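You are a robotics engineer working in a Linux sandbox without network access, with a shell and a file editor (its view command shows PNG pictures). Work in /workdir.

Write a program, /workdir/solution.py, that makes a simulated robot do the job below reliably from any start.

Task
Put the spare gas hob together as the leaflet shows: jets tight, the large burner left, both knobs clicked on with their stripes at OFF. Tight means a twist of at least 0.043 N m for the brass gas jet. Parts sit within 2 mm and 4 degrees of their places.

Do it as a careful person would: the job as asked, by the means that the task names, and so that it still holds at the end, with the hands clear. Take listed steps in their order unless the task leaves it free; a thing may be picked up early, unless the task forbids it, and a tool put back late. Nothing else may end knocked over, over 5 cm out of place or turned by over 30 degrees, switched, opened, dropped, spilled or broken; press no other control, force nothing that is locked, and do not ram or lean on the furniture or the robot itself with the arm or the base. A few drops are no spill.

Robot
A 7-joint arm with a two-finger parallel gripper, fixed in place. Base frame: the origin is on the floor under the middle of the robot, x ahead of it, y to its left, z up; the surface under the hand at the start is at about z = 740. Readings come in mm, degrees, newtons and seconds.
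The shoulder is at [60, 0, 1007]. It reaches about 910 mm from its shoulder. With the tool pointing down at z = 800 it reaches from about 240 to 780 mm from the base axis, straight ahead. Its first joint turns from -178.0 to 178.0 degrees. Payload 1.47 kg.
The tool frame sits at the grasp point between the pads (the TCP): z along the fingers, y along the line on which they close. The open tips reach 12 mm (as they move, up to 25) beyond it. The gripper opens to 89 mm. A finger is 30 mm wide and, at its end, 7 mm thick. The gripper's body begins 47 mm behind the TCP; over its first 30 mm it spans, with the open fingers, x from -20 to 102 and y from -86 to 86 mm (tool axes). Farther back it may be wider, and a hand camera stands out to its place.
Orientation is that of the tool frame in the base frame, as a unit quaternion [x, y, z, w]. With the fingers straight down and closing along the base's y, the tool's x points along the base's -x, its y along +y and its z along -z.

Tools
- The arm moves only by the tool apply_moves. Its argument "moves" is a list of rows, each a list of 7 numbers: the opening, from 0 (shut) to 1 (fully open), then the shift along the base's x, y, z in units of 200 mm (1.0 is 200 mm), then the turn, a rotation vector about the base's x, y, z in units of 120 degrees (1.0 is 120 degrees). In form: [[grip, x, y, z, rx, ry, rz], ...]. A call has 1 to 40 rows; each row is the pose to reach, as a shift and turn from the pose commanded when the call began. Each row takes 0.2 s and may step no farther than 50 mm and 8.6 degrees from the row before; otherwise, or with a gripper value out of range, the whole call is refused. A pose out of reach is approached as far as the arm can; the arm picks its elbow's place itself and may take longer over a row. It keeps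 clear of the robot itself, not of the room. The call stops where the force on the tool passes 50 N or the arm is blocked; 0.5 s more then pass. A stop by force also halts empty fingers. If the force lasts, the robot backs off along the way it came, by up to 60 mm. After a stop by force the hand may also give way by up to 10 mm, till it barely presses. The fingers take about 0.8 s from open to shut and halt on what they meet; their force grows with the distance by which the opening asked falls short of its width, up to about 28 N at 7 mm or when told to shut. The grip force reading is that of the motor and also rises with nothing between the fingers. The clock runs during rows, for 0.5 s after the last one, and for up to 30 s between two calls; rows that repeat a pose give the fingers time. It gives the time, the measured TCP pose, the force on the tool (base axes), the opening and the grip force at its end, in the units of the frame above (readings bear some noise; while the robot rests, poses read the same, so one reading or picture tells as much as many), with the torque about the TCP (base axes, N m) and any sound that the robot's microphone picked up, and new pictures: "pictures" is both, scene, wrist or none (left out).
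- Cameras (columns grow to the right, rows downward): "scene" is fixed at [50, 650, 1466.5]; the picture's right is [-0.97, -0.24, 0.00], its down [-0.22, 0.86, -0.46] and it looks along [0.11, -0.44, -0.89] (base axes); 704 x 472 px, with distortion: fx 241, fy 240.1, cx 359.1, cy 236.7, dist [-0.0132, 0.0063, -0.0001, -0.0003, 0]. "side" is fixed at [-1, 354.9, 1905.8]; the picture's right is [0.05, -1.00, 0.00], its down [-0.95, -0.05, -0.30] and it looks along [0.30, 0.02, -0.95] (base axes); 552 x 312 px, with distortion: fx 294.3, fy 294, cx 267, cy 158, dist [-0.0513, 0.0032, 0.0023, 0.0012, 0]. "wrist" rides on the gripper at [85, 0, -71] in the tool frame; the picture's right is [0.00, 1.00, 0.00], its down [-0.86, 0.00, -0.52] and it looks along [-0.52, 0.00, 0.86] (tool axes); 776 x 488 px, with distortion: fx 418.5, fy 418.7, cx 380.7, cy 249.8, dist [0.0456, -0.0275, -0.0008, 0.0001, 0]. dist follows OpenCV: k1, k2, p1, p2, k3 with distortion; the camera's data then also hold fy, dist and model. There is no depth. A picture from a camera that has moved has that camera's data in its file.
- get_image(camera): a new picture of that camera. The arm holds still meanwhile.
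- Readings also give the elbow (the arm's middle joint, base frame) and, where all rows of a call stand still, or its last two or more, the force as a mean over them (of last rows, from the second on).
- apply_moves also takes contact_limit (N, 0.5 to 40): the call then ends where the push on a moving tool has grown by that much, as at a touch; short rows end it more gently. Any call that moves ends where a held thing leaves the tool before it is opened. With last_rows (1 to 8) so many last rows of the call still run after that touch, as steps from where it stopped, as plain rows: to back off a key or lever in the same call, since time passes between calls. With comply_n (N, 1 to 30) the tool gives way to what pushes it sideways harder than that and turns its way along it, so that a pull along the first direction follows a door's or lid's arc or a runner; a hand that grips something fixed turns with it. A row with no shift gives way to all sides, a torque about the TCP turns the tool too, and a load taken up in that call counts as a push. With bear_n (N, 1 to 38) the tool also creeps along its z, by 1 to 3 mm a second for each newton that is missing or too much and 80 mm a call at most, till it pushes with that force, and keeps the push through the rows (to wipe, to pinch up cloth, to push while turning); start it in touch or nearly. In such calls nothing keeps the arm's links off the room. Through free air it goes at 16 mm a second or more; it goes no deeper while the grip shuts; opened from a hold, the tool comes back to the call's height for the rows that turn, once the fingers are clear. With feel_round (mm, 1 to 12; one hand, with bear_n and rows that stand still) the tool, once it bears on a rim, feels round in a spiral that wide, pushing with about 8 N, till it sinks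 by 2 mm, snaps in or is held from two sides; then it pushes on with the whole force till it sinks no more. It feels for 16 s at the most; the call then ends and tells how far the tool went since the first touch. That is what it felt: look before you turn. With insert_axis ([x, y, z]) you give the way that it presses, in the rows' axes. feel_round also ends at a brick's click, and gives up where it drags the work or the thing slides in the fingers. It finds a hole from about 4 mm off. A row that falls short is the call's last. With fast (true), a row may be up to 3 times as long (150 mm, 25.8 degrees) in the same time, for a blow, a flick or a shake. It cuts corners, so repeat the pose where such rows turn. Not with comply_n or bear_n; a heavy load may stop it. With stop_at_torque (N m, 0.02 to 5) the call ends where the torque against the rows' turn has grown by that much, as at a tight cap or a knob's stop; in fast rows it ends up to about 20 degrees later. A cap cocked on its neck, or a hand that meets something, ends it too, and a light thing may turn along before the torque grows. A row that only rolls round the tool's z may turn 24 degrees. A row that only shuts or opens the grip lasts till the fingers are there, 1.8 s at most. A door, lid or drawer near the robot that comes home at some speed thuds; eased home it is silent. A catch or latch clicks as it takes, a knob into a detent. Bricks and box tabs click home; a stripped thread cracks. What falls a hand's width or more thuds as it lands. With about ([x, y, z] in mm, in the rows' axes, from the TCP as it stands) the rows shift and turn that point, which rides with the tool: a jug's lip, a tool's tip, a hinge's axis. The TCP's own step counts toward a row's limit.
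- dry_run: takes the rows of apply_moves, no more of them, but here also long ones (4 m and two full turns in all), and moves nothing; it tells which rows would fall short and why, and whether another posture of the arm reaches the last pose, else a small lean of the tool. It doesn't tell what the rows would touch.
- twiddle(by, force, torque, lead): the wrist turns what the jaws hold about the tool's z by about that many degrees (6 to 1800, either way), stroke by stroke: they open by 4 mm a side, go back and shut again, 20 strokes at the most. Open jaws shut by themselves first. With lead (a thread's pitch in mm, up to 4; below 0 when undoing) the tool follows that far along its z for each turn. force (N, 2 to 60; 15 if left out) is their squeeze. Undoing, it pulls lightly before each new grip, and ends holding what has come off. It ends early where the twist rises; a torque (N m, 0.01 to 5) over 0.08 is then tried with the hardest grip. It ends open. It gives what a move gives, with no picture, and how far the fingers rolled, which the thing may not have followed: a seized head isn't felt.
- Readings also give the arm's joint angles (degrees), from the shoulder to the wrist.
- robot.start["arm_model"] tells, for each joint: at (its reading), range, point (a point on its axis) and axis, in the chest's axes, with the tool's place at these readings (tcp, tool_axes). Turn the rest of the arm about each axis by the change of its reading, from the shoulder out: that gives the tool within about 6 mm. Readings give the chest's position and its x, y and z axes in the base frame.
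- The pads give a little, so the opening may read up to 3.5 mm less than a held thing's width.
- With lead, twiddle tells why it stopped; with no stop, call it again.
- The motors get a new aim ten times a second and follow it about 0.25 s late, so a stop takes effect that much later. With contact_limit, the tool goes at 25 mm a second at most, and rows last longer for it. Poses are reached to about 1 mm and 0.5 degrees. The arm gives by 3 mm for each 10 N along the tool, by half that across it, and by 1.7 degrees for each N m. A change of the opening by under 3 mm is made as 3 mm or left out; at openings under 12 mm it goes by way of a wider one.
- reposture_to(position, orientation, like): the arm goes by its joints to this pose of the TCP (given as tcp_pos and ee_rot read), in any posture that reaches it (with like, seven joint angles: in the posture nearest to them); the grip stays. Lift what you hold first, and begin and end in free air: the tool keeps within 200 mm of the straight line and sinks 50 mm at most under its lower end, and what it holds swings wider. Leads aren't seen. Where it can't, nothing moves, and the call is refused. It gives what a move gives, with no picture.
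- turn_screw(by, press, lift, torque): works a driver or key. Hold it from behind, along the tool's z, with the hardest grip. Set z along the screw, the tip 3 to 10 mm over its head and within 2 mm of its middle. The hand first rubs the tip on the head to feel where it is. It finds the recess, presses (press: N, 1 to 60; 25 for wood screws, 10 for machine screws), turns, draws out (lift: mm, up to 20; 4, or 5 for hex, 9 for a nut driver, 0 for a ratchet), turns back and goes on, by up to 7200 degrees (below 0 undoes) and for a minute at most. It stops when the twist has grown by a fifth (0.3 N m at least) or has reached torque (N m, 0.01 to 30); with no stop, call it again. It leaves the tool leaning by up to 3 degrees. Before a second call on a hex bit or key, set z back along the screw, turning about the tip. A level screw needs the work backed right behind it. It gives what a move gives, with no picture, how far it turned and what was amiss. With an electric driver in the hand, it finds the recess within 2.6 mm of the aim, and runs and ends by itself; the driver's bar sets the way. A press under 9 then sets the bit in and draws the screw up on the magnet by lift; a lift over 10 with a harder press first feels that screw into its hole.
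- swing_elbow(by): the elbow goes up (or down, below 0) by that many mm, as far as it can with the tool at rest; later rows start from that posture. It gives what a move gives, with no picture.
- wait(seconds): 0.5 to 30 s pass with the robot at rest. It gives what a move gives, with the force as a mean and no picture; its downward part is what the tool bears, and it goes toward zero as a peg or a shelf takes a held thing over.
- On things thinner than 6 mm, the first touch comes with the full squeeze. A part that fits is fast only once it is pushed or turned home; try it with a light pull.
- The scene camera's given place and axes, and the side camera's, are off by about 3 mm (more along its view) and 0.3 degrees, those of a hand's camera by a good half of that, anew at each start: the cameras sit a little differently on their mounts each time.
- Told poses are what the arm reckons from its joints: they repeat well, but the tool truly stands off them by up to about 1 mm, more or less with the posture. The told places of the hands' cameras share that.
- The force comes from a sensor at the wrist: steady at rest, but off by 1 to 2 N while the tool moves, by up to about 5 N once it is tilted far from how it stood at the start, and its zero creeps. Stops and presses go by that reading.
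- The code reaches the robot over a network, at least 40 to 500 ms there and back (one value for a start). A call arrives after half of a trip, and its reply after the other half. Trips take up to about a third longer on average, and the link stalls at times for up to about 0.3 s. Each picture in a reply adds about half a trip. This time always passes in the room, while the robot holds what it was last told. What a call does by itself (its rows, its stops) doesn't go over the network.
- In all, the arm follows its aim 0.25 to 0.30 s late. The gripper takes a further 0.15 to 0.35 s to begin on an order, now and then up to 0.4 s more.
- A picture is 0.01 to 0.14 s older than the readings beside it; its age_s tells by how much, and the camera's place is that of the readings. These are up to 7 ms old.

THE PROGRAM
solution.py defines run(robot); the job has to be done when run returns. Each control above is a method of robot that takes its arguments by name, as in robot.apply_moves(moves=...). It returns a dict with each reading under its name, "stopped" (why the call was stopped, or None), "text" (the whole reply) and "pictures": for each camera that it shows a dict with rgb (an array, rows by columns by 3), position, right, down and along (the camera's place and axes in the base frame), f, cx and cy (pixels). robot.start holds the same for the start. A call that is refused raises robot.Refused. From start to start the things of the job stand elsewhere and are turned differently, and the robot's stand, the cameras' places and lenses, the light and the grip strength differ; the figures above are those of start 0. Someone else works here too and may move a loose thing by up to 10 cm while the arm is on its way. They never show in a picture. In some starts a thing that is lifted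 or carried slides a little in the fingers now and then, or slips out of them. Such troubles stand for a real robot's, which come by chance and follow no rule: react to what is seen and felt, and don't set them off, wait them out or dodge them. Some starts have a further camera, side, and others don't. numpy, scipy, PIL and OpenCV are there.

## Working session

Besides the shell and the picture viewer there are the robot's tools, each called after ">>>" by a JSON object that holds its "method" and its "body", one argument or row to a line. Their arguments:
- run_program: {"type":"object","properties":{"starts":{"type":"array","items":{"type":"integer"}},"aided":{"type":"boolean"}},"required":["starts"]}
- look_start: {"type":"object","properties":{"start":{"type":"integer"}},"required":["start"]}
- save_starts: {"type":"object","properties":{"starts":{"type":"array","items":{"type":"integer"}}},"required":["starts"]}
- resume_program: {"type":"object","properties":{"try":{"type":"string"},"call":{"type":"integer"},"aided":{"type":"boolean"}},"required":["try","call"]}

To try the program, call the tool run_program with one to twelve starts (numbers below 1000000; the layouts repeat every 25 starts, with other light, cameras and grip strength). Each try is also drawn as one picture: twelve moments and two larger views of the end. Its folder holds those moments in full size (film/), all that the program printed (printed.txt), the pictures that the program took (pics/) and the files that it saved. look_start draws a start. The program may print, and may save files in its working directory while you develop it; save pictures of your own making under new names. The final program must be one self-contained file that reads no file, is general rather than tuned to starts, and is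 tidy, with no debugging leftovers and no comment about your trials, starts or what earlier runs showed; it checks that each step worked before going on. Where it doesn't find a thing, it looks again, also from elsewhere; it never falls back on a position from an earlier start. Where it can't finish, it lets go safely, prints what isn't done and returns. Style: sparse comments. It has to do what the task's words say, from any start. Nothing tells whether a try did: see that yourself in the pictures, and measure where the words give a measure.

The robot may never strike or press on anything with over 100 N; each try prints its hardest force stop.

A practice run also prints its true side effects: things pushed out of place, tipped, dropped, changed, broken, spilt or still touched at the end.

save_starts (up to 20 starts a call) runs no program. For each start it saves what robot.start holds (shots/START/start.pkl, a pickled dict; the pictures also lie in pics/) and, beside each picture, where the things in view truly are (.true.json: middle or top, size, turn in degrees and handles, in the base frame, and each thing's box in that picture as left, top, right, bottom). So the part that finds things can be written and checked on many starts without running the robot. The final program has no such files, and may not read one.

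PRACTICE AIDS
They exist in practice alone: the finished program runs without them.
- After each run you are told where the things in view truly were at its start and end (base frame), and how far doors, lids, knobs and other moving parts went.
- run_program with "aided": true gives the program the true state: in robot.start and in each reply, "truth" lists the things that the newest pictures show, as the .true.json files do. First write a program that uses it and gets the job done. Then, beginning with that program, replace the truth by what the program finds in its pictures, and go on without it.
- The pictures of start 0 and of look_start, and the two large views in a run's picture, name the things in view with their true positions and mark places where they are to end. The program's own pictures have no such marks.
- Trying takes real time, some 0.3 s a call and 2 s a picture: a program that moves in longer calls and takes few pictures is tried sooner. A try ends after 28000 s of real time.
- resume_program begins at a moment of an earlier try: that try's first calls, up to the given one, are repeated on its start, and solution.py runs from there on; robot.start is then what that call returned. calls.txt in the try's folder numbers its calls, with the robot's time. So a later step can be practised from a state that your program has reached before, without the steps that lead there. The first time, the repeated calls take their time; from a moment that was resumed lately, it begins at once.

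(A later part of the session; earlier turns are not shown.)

View /workdir/m.png

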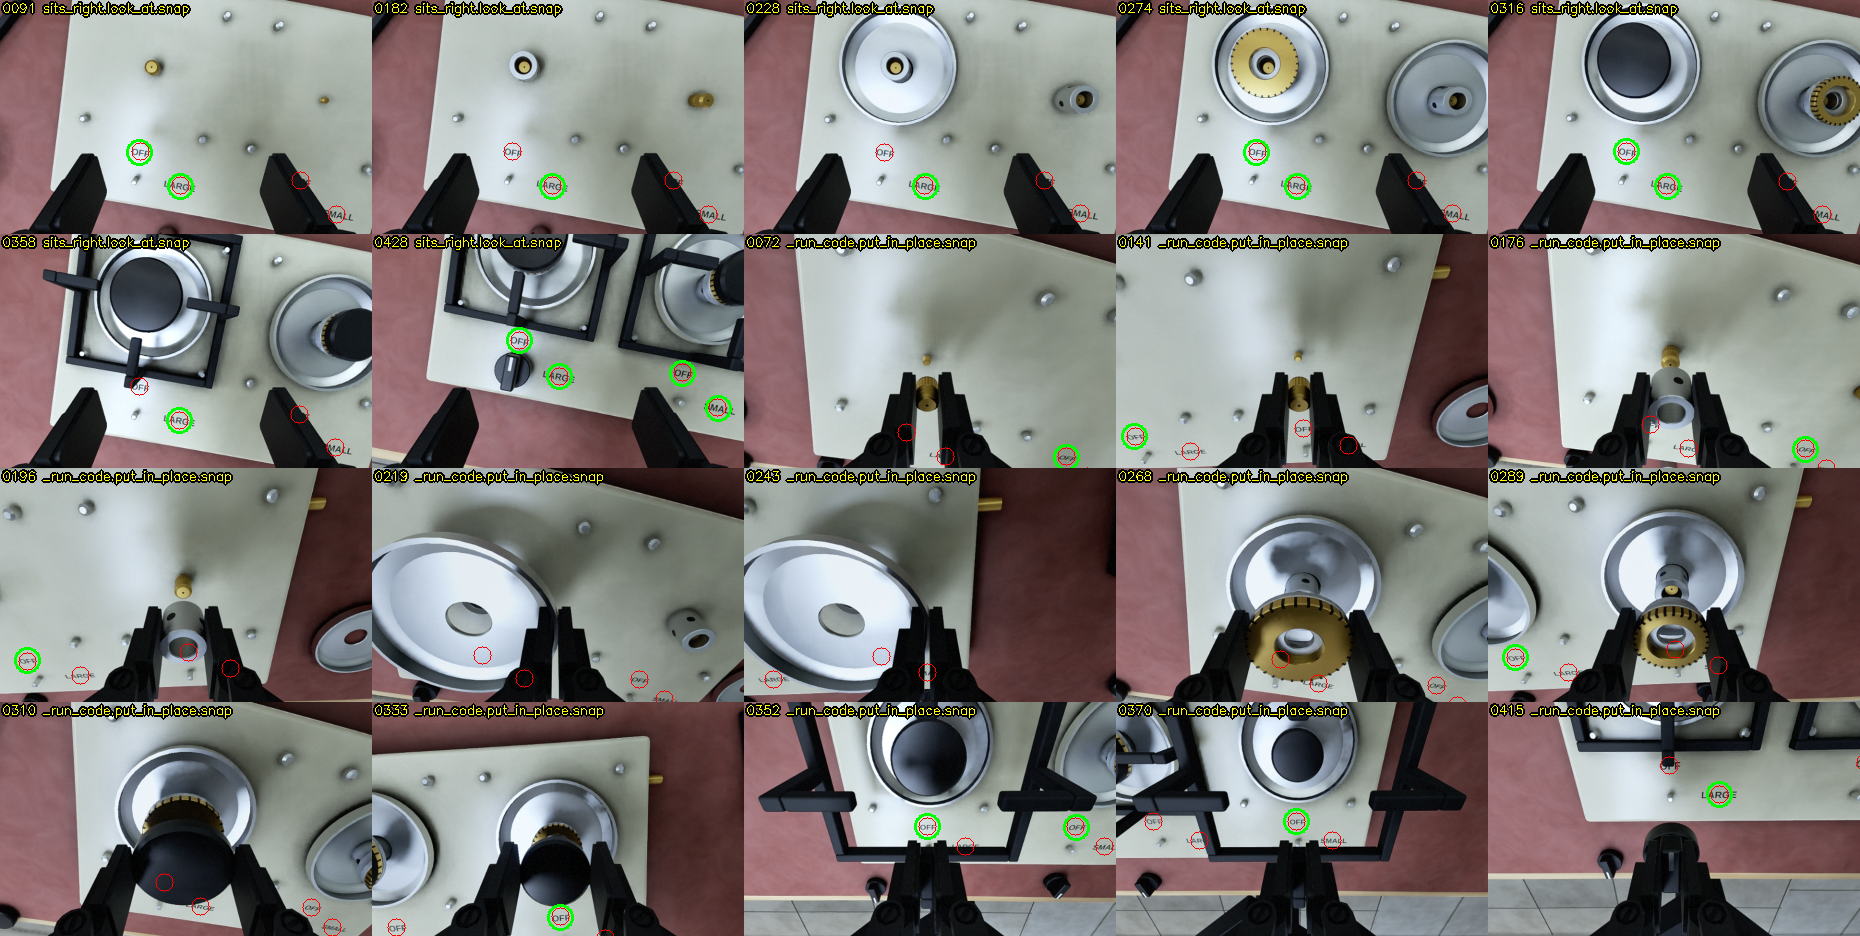

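```bash
cd /workdir && ls && cat mk.sh && wc -l src/*.py && cat src/a_geom.py src/b_arm.py
```

```text
__pycache__
ba.py
base.py
cal0.pkl
e1.py
e2.py
e_stand.py
fix1.pkl
fix10.pkl
fix13.pkl
fix3.pkl
lay.py
lay2.py
lib.py
m.png
m2.png
mk.sh
pics
runs
shots
solution.py
src
start0
t1.py
t10.py
t2.py
t3.py
t4.py
t5.py
t6.py
t7.py
t8.py
t9.py
vw.py
#!/bin/bash
# mk.sh [final]: build solution.py
cd /workdir; cat src/a_geom.py src/b_arm.py src/c_vision.py src/d_hob.py src/e_parts.py src/f_job.py > solution.py
[ "$1" = final ] || cat src/dev.py >> solution.py
[ -f "src/$1.py" ] && cat "src/$1.py" >> solution.py
python3 -m py_compile solution.py && wc -l solution.py
   96 src/a_geom.py
   88 src/b_arm.py
   90 src/c_vision.py
  101 src/d_hob.py
   79 src/dev.py
  206 src/e_parts.py
  534 src/f_job.py
 1194 total
"""Puts the spare gas hob together as its leaflet shows. Units: mm, degrees, newtons."""
from collections import namedtuple

import cv2
import numpy as np
from scipy.ndimage import map_coordinates
from scipy.optimize import least_squares
from scipy.spatial.transform import Rotation

TABLE, HOB_TOP = 740., 790.
SHOULDER = np.array([60., 0, 1007])
UP = np.array([0, 0, 1.])
FLAT = np.array([1., 1, 0])
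CAMERA = np.array([85., 0, -71])
GAZE = np.array([-.518, 0, .8555])

# Hob frame: origin on its top midway between the studs, x to the right, y to the back.
BURNER_X, SPINDLE_Y = 88., -118.
HOB_BODY = (-178, 178, -151, 89)
WORDS = (((-88.7, -88.5, .7), 20), ((87.2, -88.5, .7), 20), ((-39.8, -117.9, .7), 36), ((134.5, -118.1, .7), 36))

Pose = namedtuple('Pose', 'p R')
Held = namedtuple('Held', 'part p R')


class Trouble(Exception):
    """A step did not work and may be tried again."""


class GaveUp(Exception):
    """The job cannot go on."""


def vec(*v):
    return np.array(v, float)


def turn(v):
    return Rotation.from_rotvec(v, degrees=True).as_matrix()


def rotvec(R):
    return Rotation.from_matrix(R).as_rotvec(degrees=True)


def Rz(a):
    return turn([0, 0, a])


def wrap(a):
    return (a + 180) % 360 - 180


def norm(v):
    return np.linalg.norm(v, axis=-1)


def ramp(x, lo, hi):
    return np.clip((x - lo) / (hi - lo), 0, 1)


def along(a):
    return Rz(a)[:, 0]


def bearing(v):
    return np.degrees(np.arctan2(v[1], v[0]))


def azimuth(p):
    return bearing(p - SHOULDER)


def at_height(p, z):
    return vec(p[0], p[1], z)


def tool(heading, pitch=0.):
    """Hand with its camera side toward heading, the fingers swung that way by pitch."""
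    return Rz(heading) @ turn([0, -pitch, 0]) @ np.diag([1., -1, -1])


def heading_of(R):
    return bearing(-R[:, 1]) - 90


def tip(width):
    """How far the finger tips reach beyond the TCP."""
    return np.interp(width, [0, 13, 25, 36, 53, 71, 89], [24.1, 24.9, 24.9, 24.3, 22.2, 18.4, 12])


def slack(p, R):
    """How much farther the arm could stretch at this pose."""
    d = p - R[:, 2] * 246.8 - SHOULDER
    a = d @ R[:, 2]
    return 648 - np.hypot(a, norm(d - a * R[:, 2]) - 76)


def within_reach(pose, spare=6):
    twist = wrap(heading_of(pose.R) - azimuth(pose.p))
    return spare < slack(*pose) < 440 and abs(twist) < 160


class Arm:
    """Keeps the pose last commanded, since the rows of each call count from it."""

    def __init__(self, robot):
        self.robot = robot
        self.opening = robot.start['width']
        self.adopt(robot.start)

    @property
    def measured(self):
        return Pose(np.array(self.reply['tcp_pos']), Rotation.from_quat(self.reply['ee_rot']).as_matrix())

    @property
    def width(self):
        return self.reply['width']

    def adopt(self, reply):
        self.reply = reply
        self.p, self.R = self.measured
        self.readings = 1

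    def send(self, poses, **options):
        """Runs the rows; True if they ended at the touch or twist that was asked for."""
        rows = [[min(self.opening / 89, 1.), *map(float, (p - self.p) / 200), *map(float, rotvec(R @ self.R.T) / 120)]
                for p, R in poses]
        start, reply = self.p, self.robot.apply_moves(moves=rows, **options)
        self.reply, (self.p, self.R) = reply, poses[-1]
        way, why = self.p - start, reply['stopped'] or ''
        touched = 'as much as was asked' in why
        if touched and 'contact_limit' in options:
            self.p = start + way * ((self.measured.p - start) @ way) / (way @ way)
        elif why or 'bear_n' in options or 'out of reach' in reply['text']:
            self.adopt(reply)
        elif norm(way) > 1:
            self.readings += 1
            share, now = max(.2, 1 / self.readings), self.measured
            self.p, self.R = self.p + share * (now.p - self.p), turn(share * rotvec(now.R @ self.R.T)) @ self.R
        if why and not touched and not ('feel_round' in options and self.width > 1):
            raise Trouble(why)
        return touched

    def go(self, p, R=None, step=45., **options):
        """Straight to p; the hand turns the way that keeps the wrist within its range."""
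        R = self.R if R is None else R
        start, first, last = self.p, heading_of(self.R), heading_of(R)
        swing = wrap(azimuth(p) - azimuth(start)) + wrap(last - azimuth(p)) - wrap(first - azimuth(start))
        lean = Rz(-first) @ self.R
        tilt = rotvec(Rz(-last) @ R @ lean.T)
        count = int(max(1, np.ceil(norm(p - start) / step), np.ceil(np.hypot(swing, norm(tilt)) / 8)))
        poses = [Pose(start + t * (p - start), Rz(first + t * swing) @ turn(t * tilt) @ lean)
                 for t in np.arange(1, count + 1) / count]
        size = 18 if abs(swing) > 100 else 40
        return any(self.send(poses[i:i + size], **options) for i in range(0, count, size))

    def lower(self, z, limit=2.5, step=1.5):
        return self.go(at_height(self.p, z), step=step, contact_limit=limit)

    def rise(self, z):
        if z > self.p[2] + 1:
            self.go(at_height(self.p, z))

    def grip(self, opening):
        self.opening = opening
        self.send([Pose(self.p, self.R)])

    def travel(self, pose, height):
        """Up to height, across and down."""
        self.rise(min(height, self.p[2] + 40))
        if self.p[2] < height - 1:
            self.rise(height)
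        self.go(at_height(pose.p, max(height, pose.p[2])), pose.R)
        if abs(self.reply['joint angles'][2]) > 25:
            self.adopt(self.robot.swing_elbow(by=250))
        if norm(self.p - pose.p) > 1.2:
            self.go(*pose)

    def unfold(self, direction):
        """Elbow up and camera outward, well above everything."""
        p = SHOULDER + Rz(direction) @ vec(400, 0, 0)
        self.adopt(self.robot.reposture_to(position=p.tolist(), orientation=Rotation.from_matrix(tool(direction)).as_quat().tolist(),
                                           like=[float(direction), 0, 0, 115, 0, 65, 0]))
```

```bash
cd /workdir && cat src/c_vision.py src/d_hob.py
```

```text
class View:
    """A picture with its camera. hand: the tool's pose and opening; fix: the camera's mounting error."""

    def __init__(self, picture, hand=None, width=89., fix=np.zeros(6)):
        self.data, self.hand = picture, hand
        self.rgb = cv2.GaussianBlur(np.asarray(picture['rgb'], np.float32), (0, 0), .6)
        self.free = np.ones(self.rgb.shape[:2], np.float32)
        self.mount(fix)
        for side in (-1, 1) if hand else ():
            corners = [(x, side * (width / 2 + y), tip(width) - back) for x in (-15.5, 15.5)
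                       for y, back in ((-.5, -.5), (8, -.5), (-.5, 65), (20, 42), (36, 65))]
            pixels = self.project(np.array(corners) @ hand.R.T + hand.p)
            cv2.fillConvexPoly(self.free, cv2.convexHull(pixels.round().astype(np.int32)), 0)

    def mount(self, fix):
        R = self.hand.R if self.hand else np.eye(3)
        self.eye = np.array(self.data['position']) + R @ fix[:3]
        self.axes = np.array([self.data[k] for k in ('right', 'down', 'along')]) @ turn(R @ fix[3:]).T

    def project(self, points):
        c, q = self.data, (np.asarray(points) - self.eye) @ self.axes.T
        depth = np.maximum(q[..., 2], 1e-3)
        x, y = q[..., 0] / depth, q[..., 1] / depth
        k1, k2, p1, p2, k3 = c.get('dist', np.zeros(5))
        r = x * x + y * y
        s = np.minimum(r, 1.3 * (c['cx'] ** 2 + c['cy'] ** 2) / c['f'] ** 2)
        g = 1 + k1 * s + k2 * s * s + k3 * s ** 3
        u = c['cx'] + c['f'] * (x * g + 2 * p1 * x * y + p2 * (s + 2 * x * x))
        v = c['cy'] + c.get('fy', c['f']) * (y * g + p1 * (s + 2 * y * y) + 2 * p2 * x * y)
        return np.clip(np.stack([u, v], -1), -3000, 3000)

    def sample(self, pixels):
        """Colours at a grid of pixels, and which of them are in plain sight."""
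        u = pixels.astype(np.float32)
        return (cv2.remap(self.rgb, u, None, cv2.INTER_LINEAR, borderMode=cv2.BORDER_REPLICATE),
                cv2.remap(self.free, u, None, cv2.INTER_LINEAR) > .99)

    def plan(self, centre, half, res, R=np.eye(3)):
        """The plane through centre as seen from straight above: colours, sight and points."""
        nx, ny = np.round(np.broadcast_to(half, 2) / res).astype(int)
        x, y = np.meshgrid(np.arange(-nx, nx + 1) * res, np.arange(-ny, ny + 1) * res)
        points = centre + x[..., None] * R[:, 0] + y[..., None] * R[:, 1]
        return *self.sample(self.project(points)), points


def materials(rgb):
    c = np.log(rgb + 6)
    warm, yellow, light = c[..., 0] - c[..., 1], c[..., 1] - c[..., 2], rgb.mean(-1)
    grey = ramp(warm, .34, .18) * ramp(yellow, .36, .22)
    return dict(red=ramp(warm - yellow, .12, .3), brass=ramp(yellow, .36, .56), grey=grey,
                gold=ramp(yellow, .5, .65), crown=np.maximum(ramp(yellow, .25, .45), ramp(light, 190, 230)),
                steel=grey * ramp(light, 35, 70), black=grey * ramp(light, 85, 50))


def blur(image, sigma):
    return cv2.GaussianBlur(np.float32(image), (0, 0), sigma)


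def convolve(image, kernel):
    return cv2.filter2D(np.float32(image), -1, np.float32(kernel), borderType=cv2.BORDER_CONSTANT)


def polar(radius):
    x, y = np.meshgrid(*[np.arange(-int(radius) - 2, int(radius) + 3.)] * 2)
    return np.hypot(x, y), np.arctan2(y, x)


def band_mean(image, seen, r0, r1):
    r = polar(r1)[0]
    band = (r >= r0) & (r <= r1)
    return convolve(image * seen, band) / np.maximum(convolve(seen, band), .6 * band.sum())


def circle_support(rgb, seen, radius):
    """For each point, how much of a circle round it runs along edges."""
    c = blur(np.log(rgb + 15), .8)
    gy, gx = np.gradient(c, axis=(0, 1))
    xx, yy, xy = (gx * gx).sum(-1), (gy * gy).sum(-1), (gx * gy).sum(-1)
    weight = seen / (xx + yy + .06 ** 2)
    r, a = polar(radius + 1)
    ring = ramp(abs(r - radius), 1.3, .3)
    total = convolve((xx - yy) * weight, ring * np.cos(2 * a)) + convolve(2 * xy * weight, ring * np.sin(2 * a))
    return np.maximum(total, 0) / np.maximum(convolve(seen, ring), .75 * ring.sum())


def peaks(score, gap, floor):
    top = (score == cv2.dilate(score, np.ones((gap, gap)))) & (score > floor)
    return sorted(zip(*np.nonzero(top)), key=lambda i: -score[i])


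def box(shape, res, yaw, x0, x1, y0, y1):
    """Mask of a box in a frame turned by yaw, on a kernel of this half size."""
    x, y = np.meshgrid(*[np.arange(-shape, shape + 1) * res] * 2)
    c, s = along(yaw)[:2]
    u, v = c * x + s * y, c * y - s * x
    return (u >= x0) & (u <= x1) & (v >= y0) & (v <= y1)


def guess_hob(views):
    """The pale slab on the red table that faces the robot."""
    res, best = 6., (.3, None)
    x0, x1, y0, y1 = HOB_BODY
    maps = []
    for view in views:
        rgb, seen, points = view.plan(vec(550, 0, HOB_TOP), (600, 950), res)
        m = materials(rgb)
        maps.append((m['steel'] * seen, m['red'] * seen, seen))
    pale, red, seen = np.sum(maps, 0)
    pale, red = pale / np.maximum(seen, 1), red / np.maximum(seen, 1)
    away = points - SHOULDER
    facing, distance = bearing(away.T).T - 90, norm(away[..., :2])
    for yaw in range(-165, -14, 3):
        inside = box(48, res, yaw, x0, x1, y0, y1)
        round_it = box(48, res, yaw, x0 - 40, x1 + 40, y0 - 40, y1 + 15) & ~inside
        score = convolve(pale - red, inside / inside.sum()) * ramp(convolve(red, round_it / round_it.sum()), 0, 1) ** .5
        score *= (abs(wrap(facing - yaw)) < 35) & (distance > 400) & (distance < 850)
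        i = np.unravel_index(score.argmax(), score.shape)
        if score[i] > best[0]:
            best = score[i], Pose(points[i], Rz(yaw))
    return best[1]


def ink(rgb, res):
    """How much darker than the enamel round it each point is, and that enamel's brightness."""
    light = blur(rgb.mean(-1), .2 / res + .3)
    enamel = cv2.morphologyEx(light, cv2.MORPH_CLOSE, np.ones((int(4.4 / res) | 1,) * 2))
    return 1 - light / (enamel + 1), enamel


def search_words(view, hob):
    """The hob's pose from its four printed words, when it is known only roughly."""
    res, best = 1., (2.2, None)
    rgb, seen, points = view.plan(hob.p + hob.R @ vec(0, -50, .7), (290, 200), res, hob.R)
    dark, enamel = ink(rgb, res)
    pale = cv2.erode(materials(blur(rgb, 2))['steel'] * seen, np.ones((9, 9)))
    marks = np.minimum(dark, .3) * pale
    found = {}
    for length in {w for _, w in WORDS}:
        word = box(26, res, 0, 2 - length / 2, length / 2 - 2, -3, 3)
        margin = box(26, res, 0, -length / 2 - 6, length / 2 + 6, -11, 11) & ~box(26, res, 0, -length / 2 - 1, length / 2 + 1, -6, 6)
        found[length] = np.clip(convolve(marks, word / word.sum() - 2 * margin / margin.sum()) / .14, 0, 1)
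    for yaw in np.arange(-20, 20.1, 1.):
        score = 0
        for place, length in WORDS:
            shift = np.c_[np.eye(2), -(Rz(yaw) @ place)[:2] / res]
            score = score + cv2.warpAffine(found[length], shift, found[length].shape[::-1])
        score = blur(score, 1)
        i = np.unravel_index(score.argmax(), score.shape)
        if score[i] > best[0]:
            best = score[i], Pose(at_height(points[i], HOB_TOP), hob.R @ Rz(yaw))
    return best[1]


def read_words(view, hob):
    """(view, place on the hob, pixel) for each word that is wholly in sight near its place."""
    sightings = []
    for place, length in WORDS:
        middle = hob.p + hob.R @ place
        for margin, floor in ((8, .1), (3, .03)):
            rgb, seen, points = view.plan(middle, (length / 2 + margin, 3.5 + margin), .2, hob.R)
            dark, enamel = ink(rgb, .2)
            weight = np.maximum(dark - floor, 0)
            if dark.max() < .2:
                break
            middle = (points * weight[..., None]).sum((0, 1)) / weight.sum()
        else:
            spread = np.sqrt(np.average(((points - middle) @ hob.R)[..., :2] ** 2, (0, 1), weight))
            whole = abs(spread[0] / length - .29) < .025 and 1.7 < spread[1] < 2.6
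            if whole and seen.all() and enamel.min() > .55 * enamel.max():
                sightings.append((view, vec(*place), view.project(middle)))
    return sightings


def fit_hob(sightings, hob, fix=None):
    """The hob's pose that explains the sightings; with fix, the camera's mounting error too."""
    def moved(x):
        return Pose(hob.p + vec(x[0], x[1], 0), hob.R @ Rz(x[2]))

    def misses(x):
        pose, out = moved(x), []
        for view, place, pixel in sightings:
            if fix is not None:
                view.mount(x[3:])
            point = pose.p + pose.R @ place
            out.append((view.project(point) - pixel) * norm(point - view.eye) / view.data['f'])
        return np.r_[np.ravel(out), x[2] * .02, x[3:6] * .05, x[6:] * .3]

    fit = least_squares(misses, np.r_[0, 0, 0, fix if fix is not None else []], loss='soft_l1', f_scale=.3)
    return moved(fit.x), fit.x[3:], norm(misses(fit.x)[:2 * len(sightings)].reshape(-1, 2))
```

```bash
cd /workdir && cat src/e_parts.py
```

```text
# An outline is a table of edge points: place, outward normal, how far the wall drops from that
# edge where it looks the same as the top, and +1 or -1 where outside is the brighter or darker side.
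def circle(radius, z, drop=0., sign=0.):
    normals = np.array([along(a) for a in np.linspace(0, 360, int(16 + 1.5 * radius), endpoint=False)])
    return np.c_[normals * radius + UP * z, normals, np.tile([drop, sign], (len(normals), 1))]


def edge(start, end, z, drop=0., sign=0.):
    """A straight edge with the outside on its right."""
    start, end = vec(*start, z), vec(*end, z)
    length = norm(end - start)
    row = np.r_[np.cross(end - start, UP) / length, drop, sign]
    return np.array([np.r_[start + t * (end - start), row] for t in np.linspace(0, 1, 2 + int(length / 3))])


def four_ways(*outlines):
    rows = np.vstack(outlines)
    return np.vstack([np.c_[rows[:, :3] @ Rz(a).T, rows[:, 3:6] @ Rz(a).T, rows[:, 6:]] for a in (0, 90, 180, 270)])


# seat: height of the fitted part's foot over the hob; width: what the fingers hold;
# circles and bands (material, radii): how it looks in the plane at height `face`.
Part = namedtuple('Part', 'name height seat width face circles bands outline')


def crown(name, radius):
    return Part(name, 18, 18, 2 * radius, 18, (radius, 13.3), (('crown', 15, radius - 2), ('-crown', radius + 3, radius + 7)),
                np.vstack([circle(radius, 18), circle(13.3, 18)]))


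def cap(name, radius):
    return Part(name, 15, 30, 2 * radius, 13, (radius,), (('grey', 0, radius - 3),), circle(radius, 13.5, 7, 1))


JET = Part('jet', 18, 0, 14, 7, (), (('brass', 0, 6), ('-brass', 13, 19)), np.vstack([circle(5.2, 18), circle(7, 15.5)]))
TUBE = Part('mixing tube', 26, 0, 26, 26, (13, 7.75), (('steel', 9, 12), ('-gold', 15, 19)),
            np.vstack([circle(13, 26), circle(7.75, 26, 0, 1)]))
RING = Part('drip ring', 15, 0, 3, 2, (13.75,), (('steel', 17, 38),), np.vstack([circle(56, 15, 0, -1), circle(13.75, 2)]))
LARGE_CROWN, SMALL_CROWN = crown('large crown', 29), crown('small crown', 21)
LARGE_CAP, SMALL_CAP = cap('large cap', 30), cap('small cap', 22)
SUPPORT = Part('pan support', 56, 0, 8, 7, (), (), four_ways(
    edge((75, -70), (75, -22), 10, 10, 1), edge((75, 22), (75, 70), 10, 10, 1),
    edge((67, 55), (67, 22), 10, 10, 1), edge((67, -22), (67, -55), 10, 10, 1),
    edge((36, -4), (52, -4), 55.5, 9, 1), edge((52, 4), (36, 4), 55.5, 9, 1), edge((34.5, 2), (34.5, -2), 55.5, 9, 1)))
KNOB = Part('knob', 27, 2, 12, 27, (), (), np.vstack([
    circle(17.7, 11, 7, 1), edge((3.5, -1.5), (14.5, -1.5), 27, 0, -1), edge((14.5, 1.5), (3.5, 1.5), 27, 0, -1),
    edge((4.5, -1.5), (13.5, -1.5), 27, 0, -1), edge((13.5, 1.5), (4.5, 1.5), 27, 0, -1),
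    edge((2.5, .6), (2.5, -.6), 27, 0, -1), edge((15.5, -.6), (15.5, .6), 27, 0, -1)]))


def round_score(part, rgb, seen, m):
    score = np.min([circle_support(rgb, seen, r) for r in part.circles], 0) if part.circles else 1.
    for material, r0, r1 in part.bands:
        score = score * band_mean(1 - m[material[1:]] if material[0] == '-' else m[material], seen, r0, r1)
    return score


def masked_mean(image, seen, mask, least=.6):
    return convolve(image * seen, mask) / np.maximum(convolve(seen, mask), least * mask.sum())


def knob_score(rgb, seen, m, yaw):
    light = rgb.mean(-1)
    stripe = convolve(light * m['grey'] * seen, box(17, 1., yaw, 4, 14, -1.01, 1.01) / 22)
    bar = [box(17, 1., yaw, *b) for b in ((2, 14, 3, 5), (2, 14, -5, -3), (-14, 0, -4, 4))]
    beside = np.max([convolve(light + 200 * (m['red'] + 1 - seen), b / b.sum()) for b in bar], 0)
    return ramp((stripe - beside) / (stripe + beside + 20), 0, .7)


def support_score(rgb, seen, m, yaw):
    def square(half):
        return box(62, 2., yaw, -half, half, -half, half)
    bars = masked_mean(m['black'], seen, square(74) & ~square(68))
    gaps = [1 - masked_mean(m['black'], seen, mask) for mask in (square(86) & ~square(80), square(61) & ~square(50))]
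    return bars * gaps[0] * gaps[1]


def spot(view, part, centre, half):
    """Likely poses, as (score, pose), of a part that stands at centre's height within half of it."""
    res = 2. if part is SUPPORT else 1.
    rgb, seen, points = view.plan(centre + UP * part.face, half, res)
    m = materials(rgb)
    if part is KNOB or part is SUPPORT:
        yaws, rate = (np.arange(0, 360, 12), knob_score) if part is KNOB else (np.arange(0, 90, 4), support_score)
        scores = np.array([rate(rgb, seen, m, yaw) for yaw in yaws])
        score, yaw = scores.max(0), yaws[scores.argmax(0)]
    else:
        score = round_score(part, rgb, seen, m)
        yaw = np.zeros(score.shape)
    if centre[2] < HOB_TOP - 20:
        score = score * ramp(band_mean(m['red'], seen, 0, 70), .03, .15)
    score = blur(score, .5)
    return [(score[i], Pose(points[i] - UP * part.face, Rz(yaw[i]))) for i in peaks(score, 25, .25)[:6]]


def fit_outline(view, outline, pose, give, spans=(3., 1.5, 1.)):
    """Moves pose till the outline lies on the picture's edges.

    give: rows of (shift, turn) by which it may well be off. Returns the pose and the share of points that fit.
    """
    def moved(x):
        step = x @ give
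        return Pose(pose.p + step[:3], turn(step[3:]) @ pose.R)

    x, share = np.zeros(len(give)), 0.
    for span in spans:
        now = moved(x)
        normals = outline[:, 3:6] @ now.R.T
        faces_us = ((view.eye - now.p - outline[:, :3] @ now.R.T) * normals).sum(1) > 0
        local = outline[:, :3] - np.outer(outline[:, 6] * faces_us, UP)
        points = now.p + local @ now.R.T
        pixels = view.project(points)
        tangent = view.project(points + np.cross(now.R[:, 2], normals) * .5) - pixels
        across = np.c_[tangent[:, 1], -tangent[:, 0]] / (norm(tangent)[:, None] + 1e-9)
        across *= np.sign(((view.project(points + normals * .5) - pixels) * across).sum(1))[:, None]
        scale = view.data['f'] / norm(points - view.eye)
        offsets = np.arange(-span - .4, span + .41, .1)
        rgb, seen = view.sample(pixels[:, None] + (across * scale[:, None])[:, None] * offsets[:, None])
        level = np.sqrt(rgb + 10)
        change, offsets = level[:, 8:] - level[:, :-8], offsets[4:-4]
        strength = norm(change) * (change.sum(-1) * outline[:, 7:] >= 0)
        best = (strength * np.exp(-.5 * (offsets / span) ** 2)).argmax(1)
        seen = seen.all(1)
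        sharp = seen & (strength[np.arange(len(best)), best] > .55) & (abs(offsets[best]) < span - .05)
        if sharp.sum() < 10:
            return pose, 0.
        goal = pixels + across * (scale * offsets[best])[:, None]

        def misses(x):
            then = moved(x)
            return (((view.project(then.p + local @ then.R.T) - goal) * across).sum(1) / scale)[sharp]

        x = least_squares(lambda x: np.r_[misses(x), .3 * x], x, loss='cauchy', f_scale=span / 4).x
        share = (abs(misses(x)) < .6).sum() / max(seen.sum(), .55 * len(seen))
    return moved(x), share


def on_level(part):
    """How a part that stands on a level surface may be off."""
    return np.diag([5., 5, 0, 0, 0, 8])[[0, 1, 5] if part is KNOB or part is SUPPORT else [0, 1]]


def brass_middle(view, p, clear=13):
    for _ in range(3):
        rgb, seen, points = view.plan(p, 15, .25)
        yellow = np.log((rgb[..., 1] + 6) / (rgb[..., 2] + 6))
        off = norm(points - p)
        level = max(.7 * np.percentile(yellow[off < 13], 92), .3)
        weight = ramp(yellow, level - .08, level + .08) * (off < 14) * seen
        if weight.sum() < 800 or not seen[off < clear].all():
            return None
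        p = (points * weight[..., None]).sum((0, 1)) / weight.sum()
    return p


def standing_jet(view, foot):
    """Pose of a jet that shows its pierced nozzle or its bore to the camera, else None."""
    pose, share = fit_outline(view, JET.outline, Pose(foot, np.eye(3)), on_level(JET), (1.5, 1., .7))
    rgb, _, points = view.plan(pose.p + UP * 18, 5, .2)
    light, r = rgb.mean(-1), norm(points - pose.p - UP * 18)
    light = light / np.median(light[(r > 3.6) & (r < 4.8)])
    if np.percentile(light[r < 2.3], 80) < .5:
        return Pose(pose.p + UP * 18, turn([180, 0, 0]))
    if share > .55 and light[r < 1].min() < .8 and light[(r > 2) & (r < 4.4)].std() < .15:
        return pose
    return None


def lying_jet(view, middle):
    """Pose of a jet on its side, from its streaks, its groove and the ribs at its bore end, else None."""
    def light(points):
        return np.log(view.sample(view.project(points))[0].mean(-1) + 30)

    points = view.plan(middle + UP * 5, 7, .2)[2]
    gy, gx = np.gradient(blur(light(points), 1)[..., None], axis=(0, 1))
    yaws = np.radians(np.arange(0, 180, 2))
    streaks = abs(gy * np.cos(yaws) - gx * np.sin(yaws)) - abs(gx * np.cos(yaws) + gy * np.sin(yaws))
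    R = Rz(2. * streaks[norm(points - middle - UP * 5) < 6.5].mean(0).argmax())
    x, a = np.meshgrid(np.arange(-50, 51) * .2, np.radians(np.arange(-50, 50.1, 1.5)))
    skin = light(middle + np.dstack([x, 7 * np.sin(a), 7 * np.cos(a)]) @ R.T)
    profile = skin.mean(0, keepdims=True)
    dip = (cv2.morphologyEx(profile, cv2.MORPH_CLOSE, np.ones((1, 15))) - profile)[0]
    groove = 32 + dip[32:69].argmax()
    ribs = []
    for start in (groove + 8, groove - 27):
        line = skin[:, start:start + 20].mean(1)
        ribs.append(abs(np.fft.rfft((line - line.mean()) * np.hanning(len(line)), 240))[19:28].max())
    lead = np.log(ribs[0] / ribs[1])
    if abs(lead) < .5 or dip[groove] < .04:
        return None
    bore_way = R[:, 0] * np.sign(lead)
    return Pose(middle + R[:, 0] * x[0, groove] + bore_way * 8.3, Rz(bearing(bore_way)) @ turn([0, -90, 0]))


def measure(view, part, pose):
    """The exact pose of a part that was spotted in a close picture, or None if it is no such part."""
    if part is JET:
        middle = brass_middle(view, pose.p + UP * 7)
        if middle is None:
            return None
        sight = (view.eye - middle) / (view.eye[2] - middle[2])
        return standing_jet(view, at_height(middle + sight * 6, pose.p[2])) or lying_jet(view, middle)
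    pose, share = fit_outline(view, part.outline, pose, on_level(part))
    return pose if share > (.45 if part is SUPPORT else .7) else None
```

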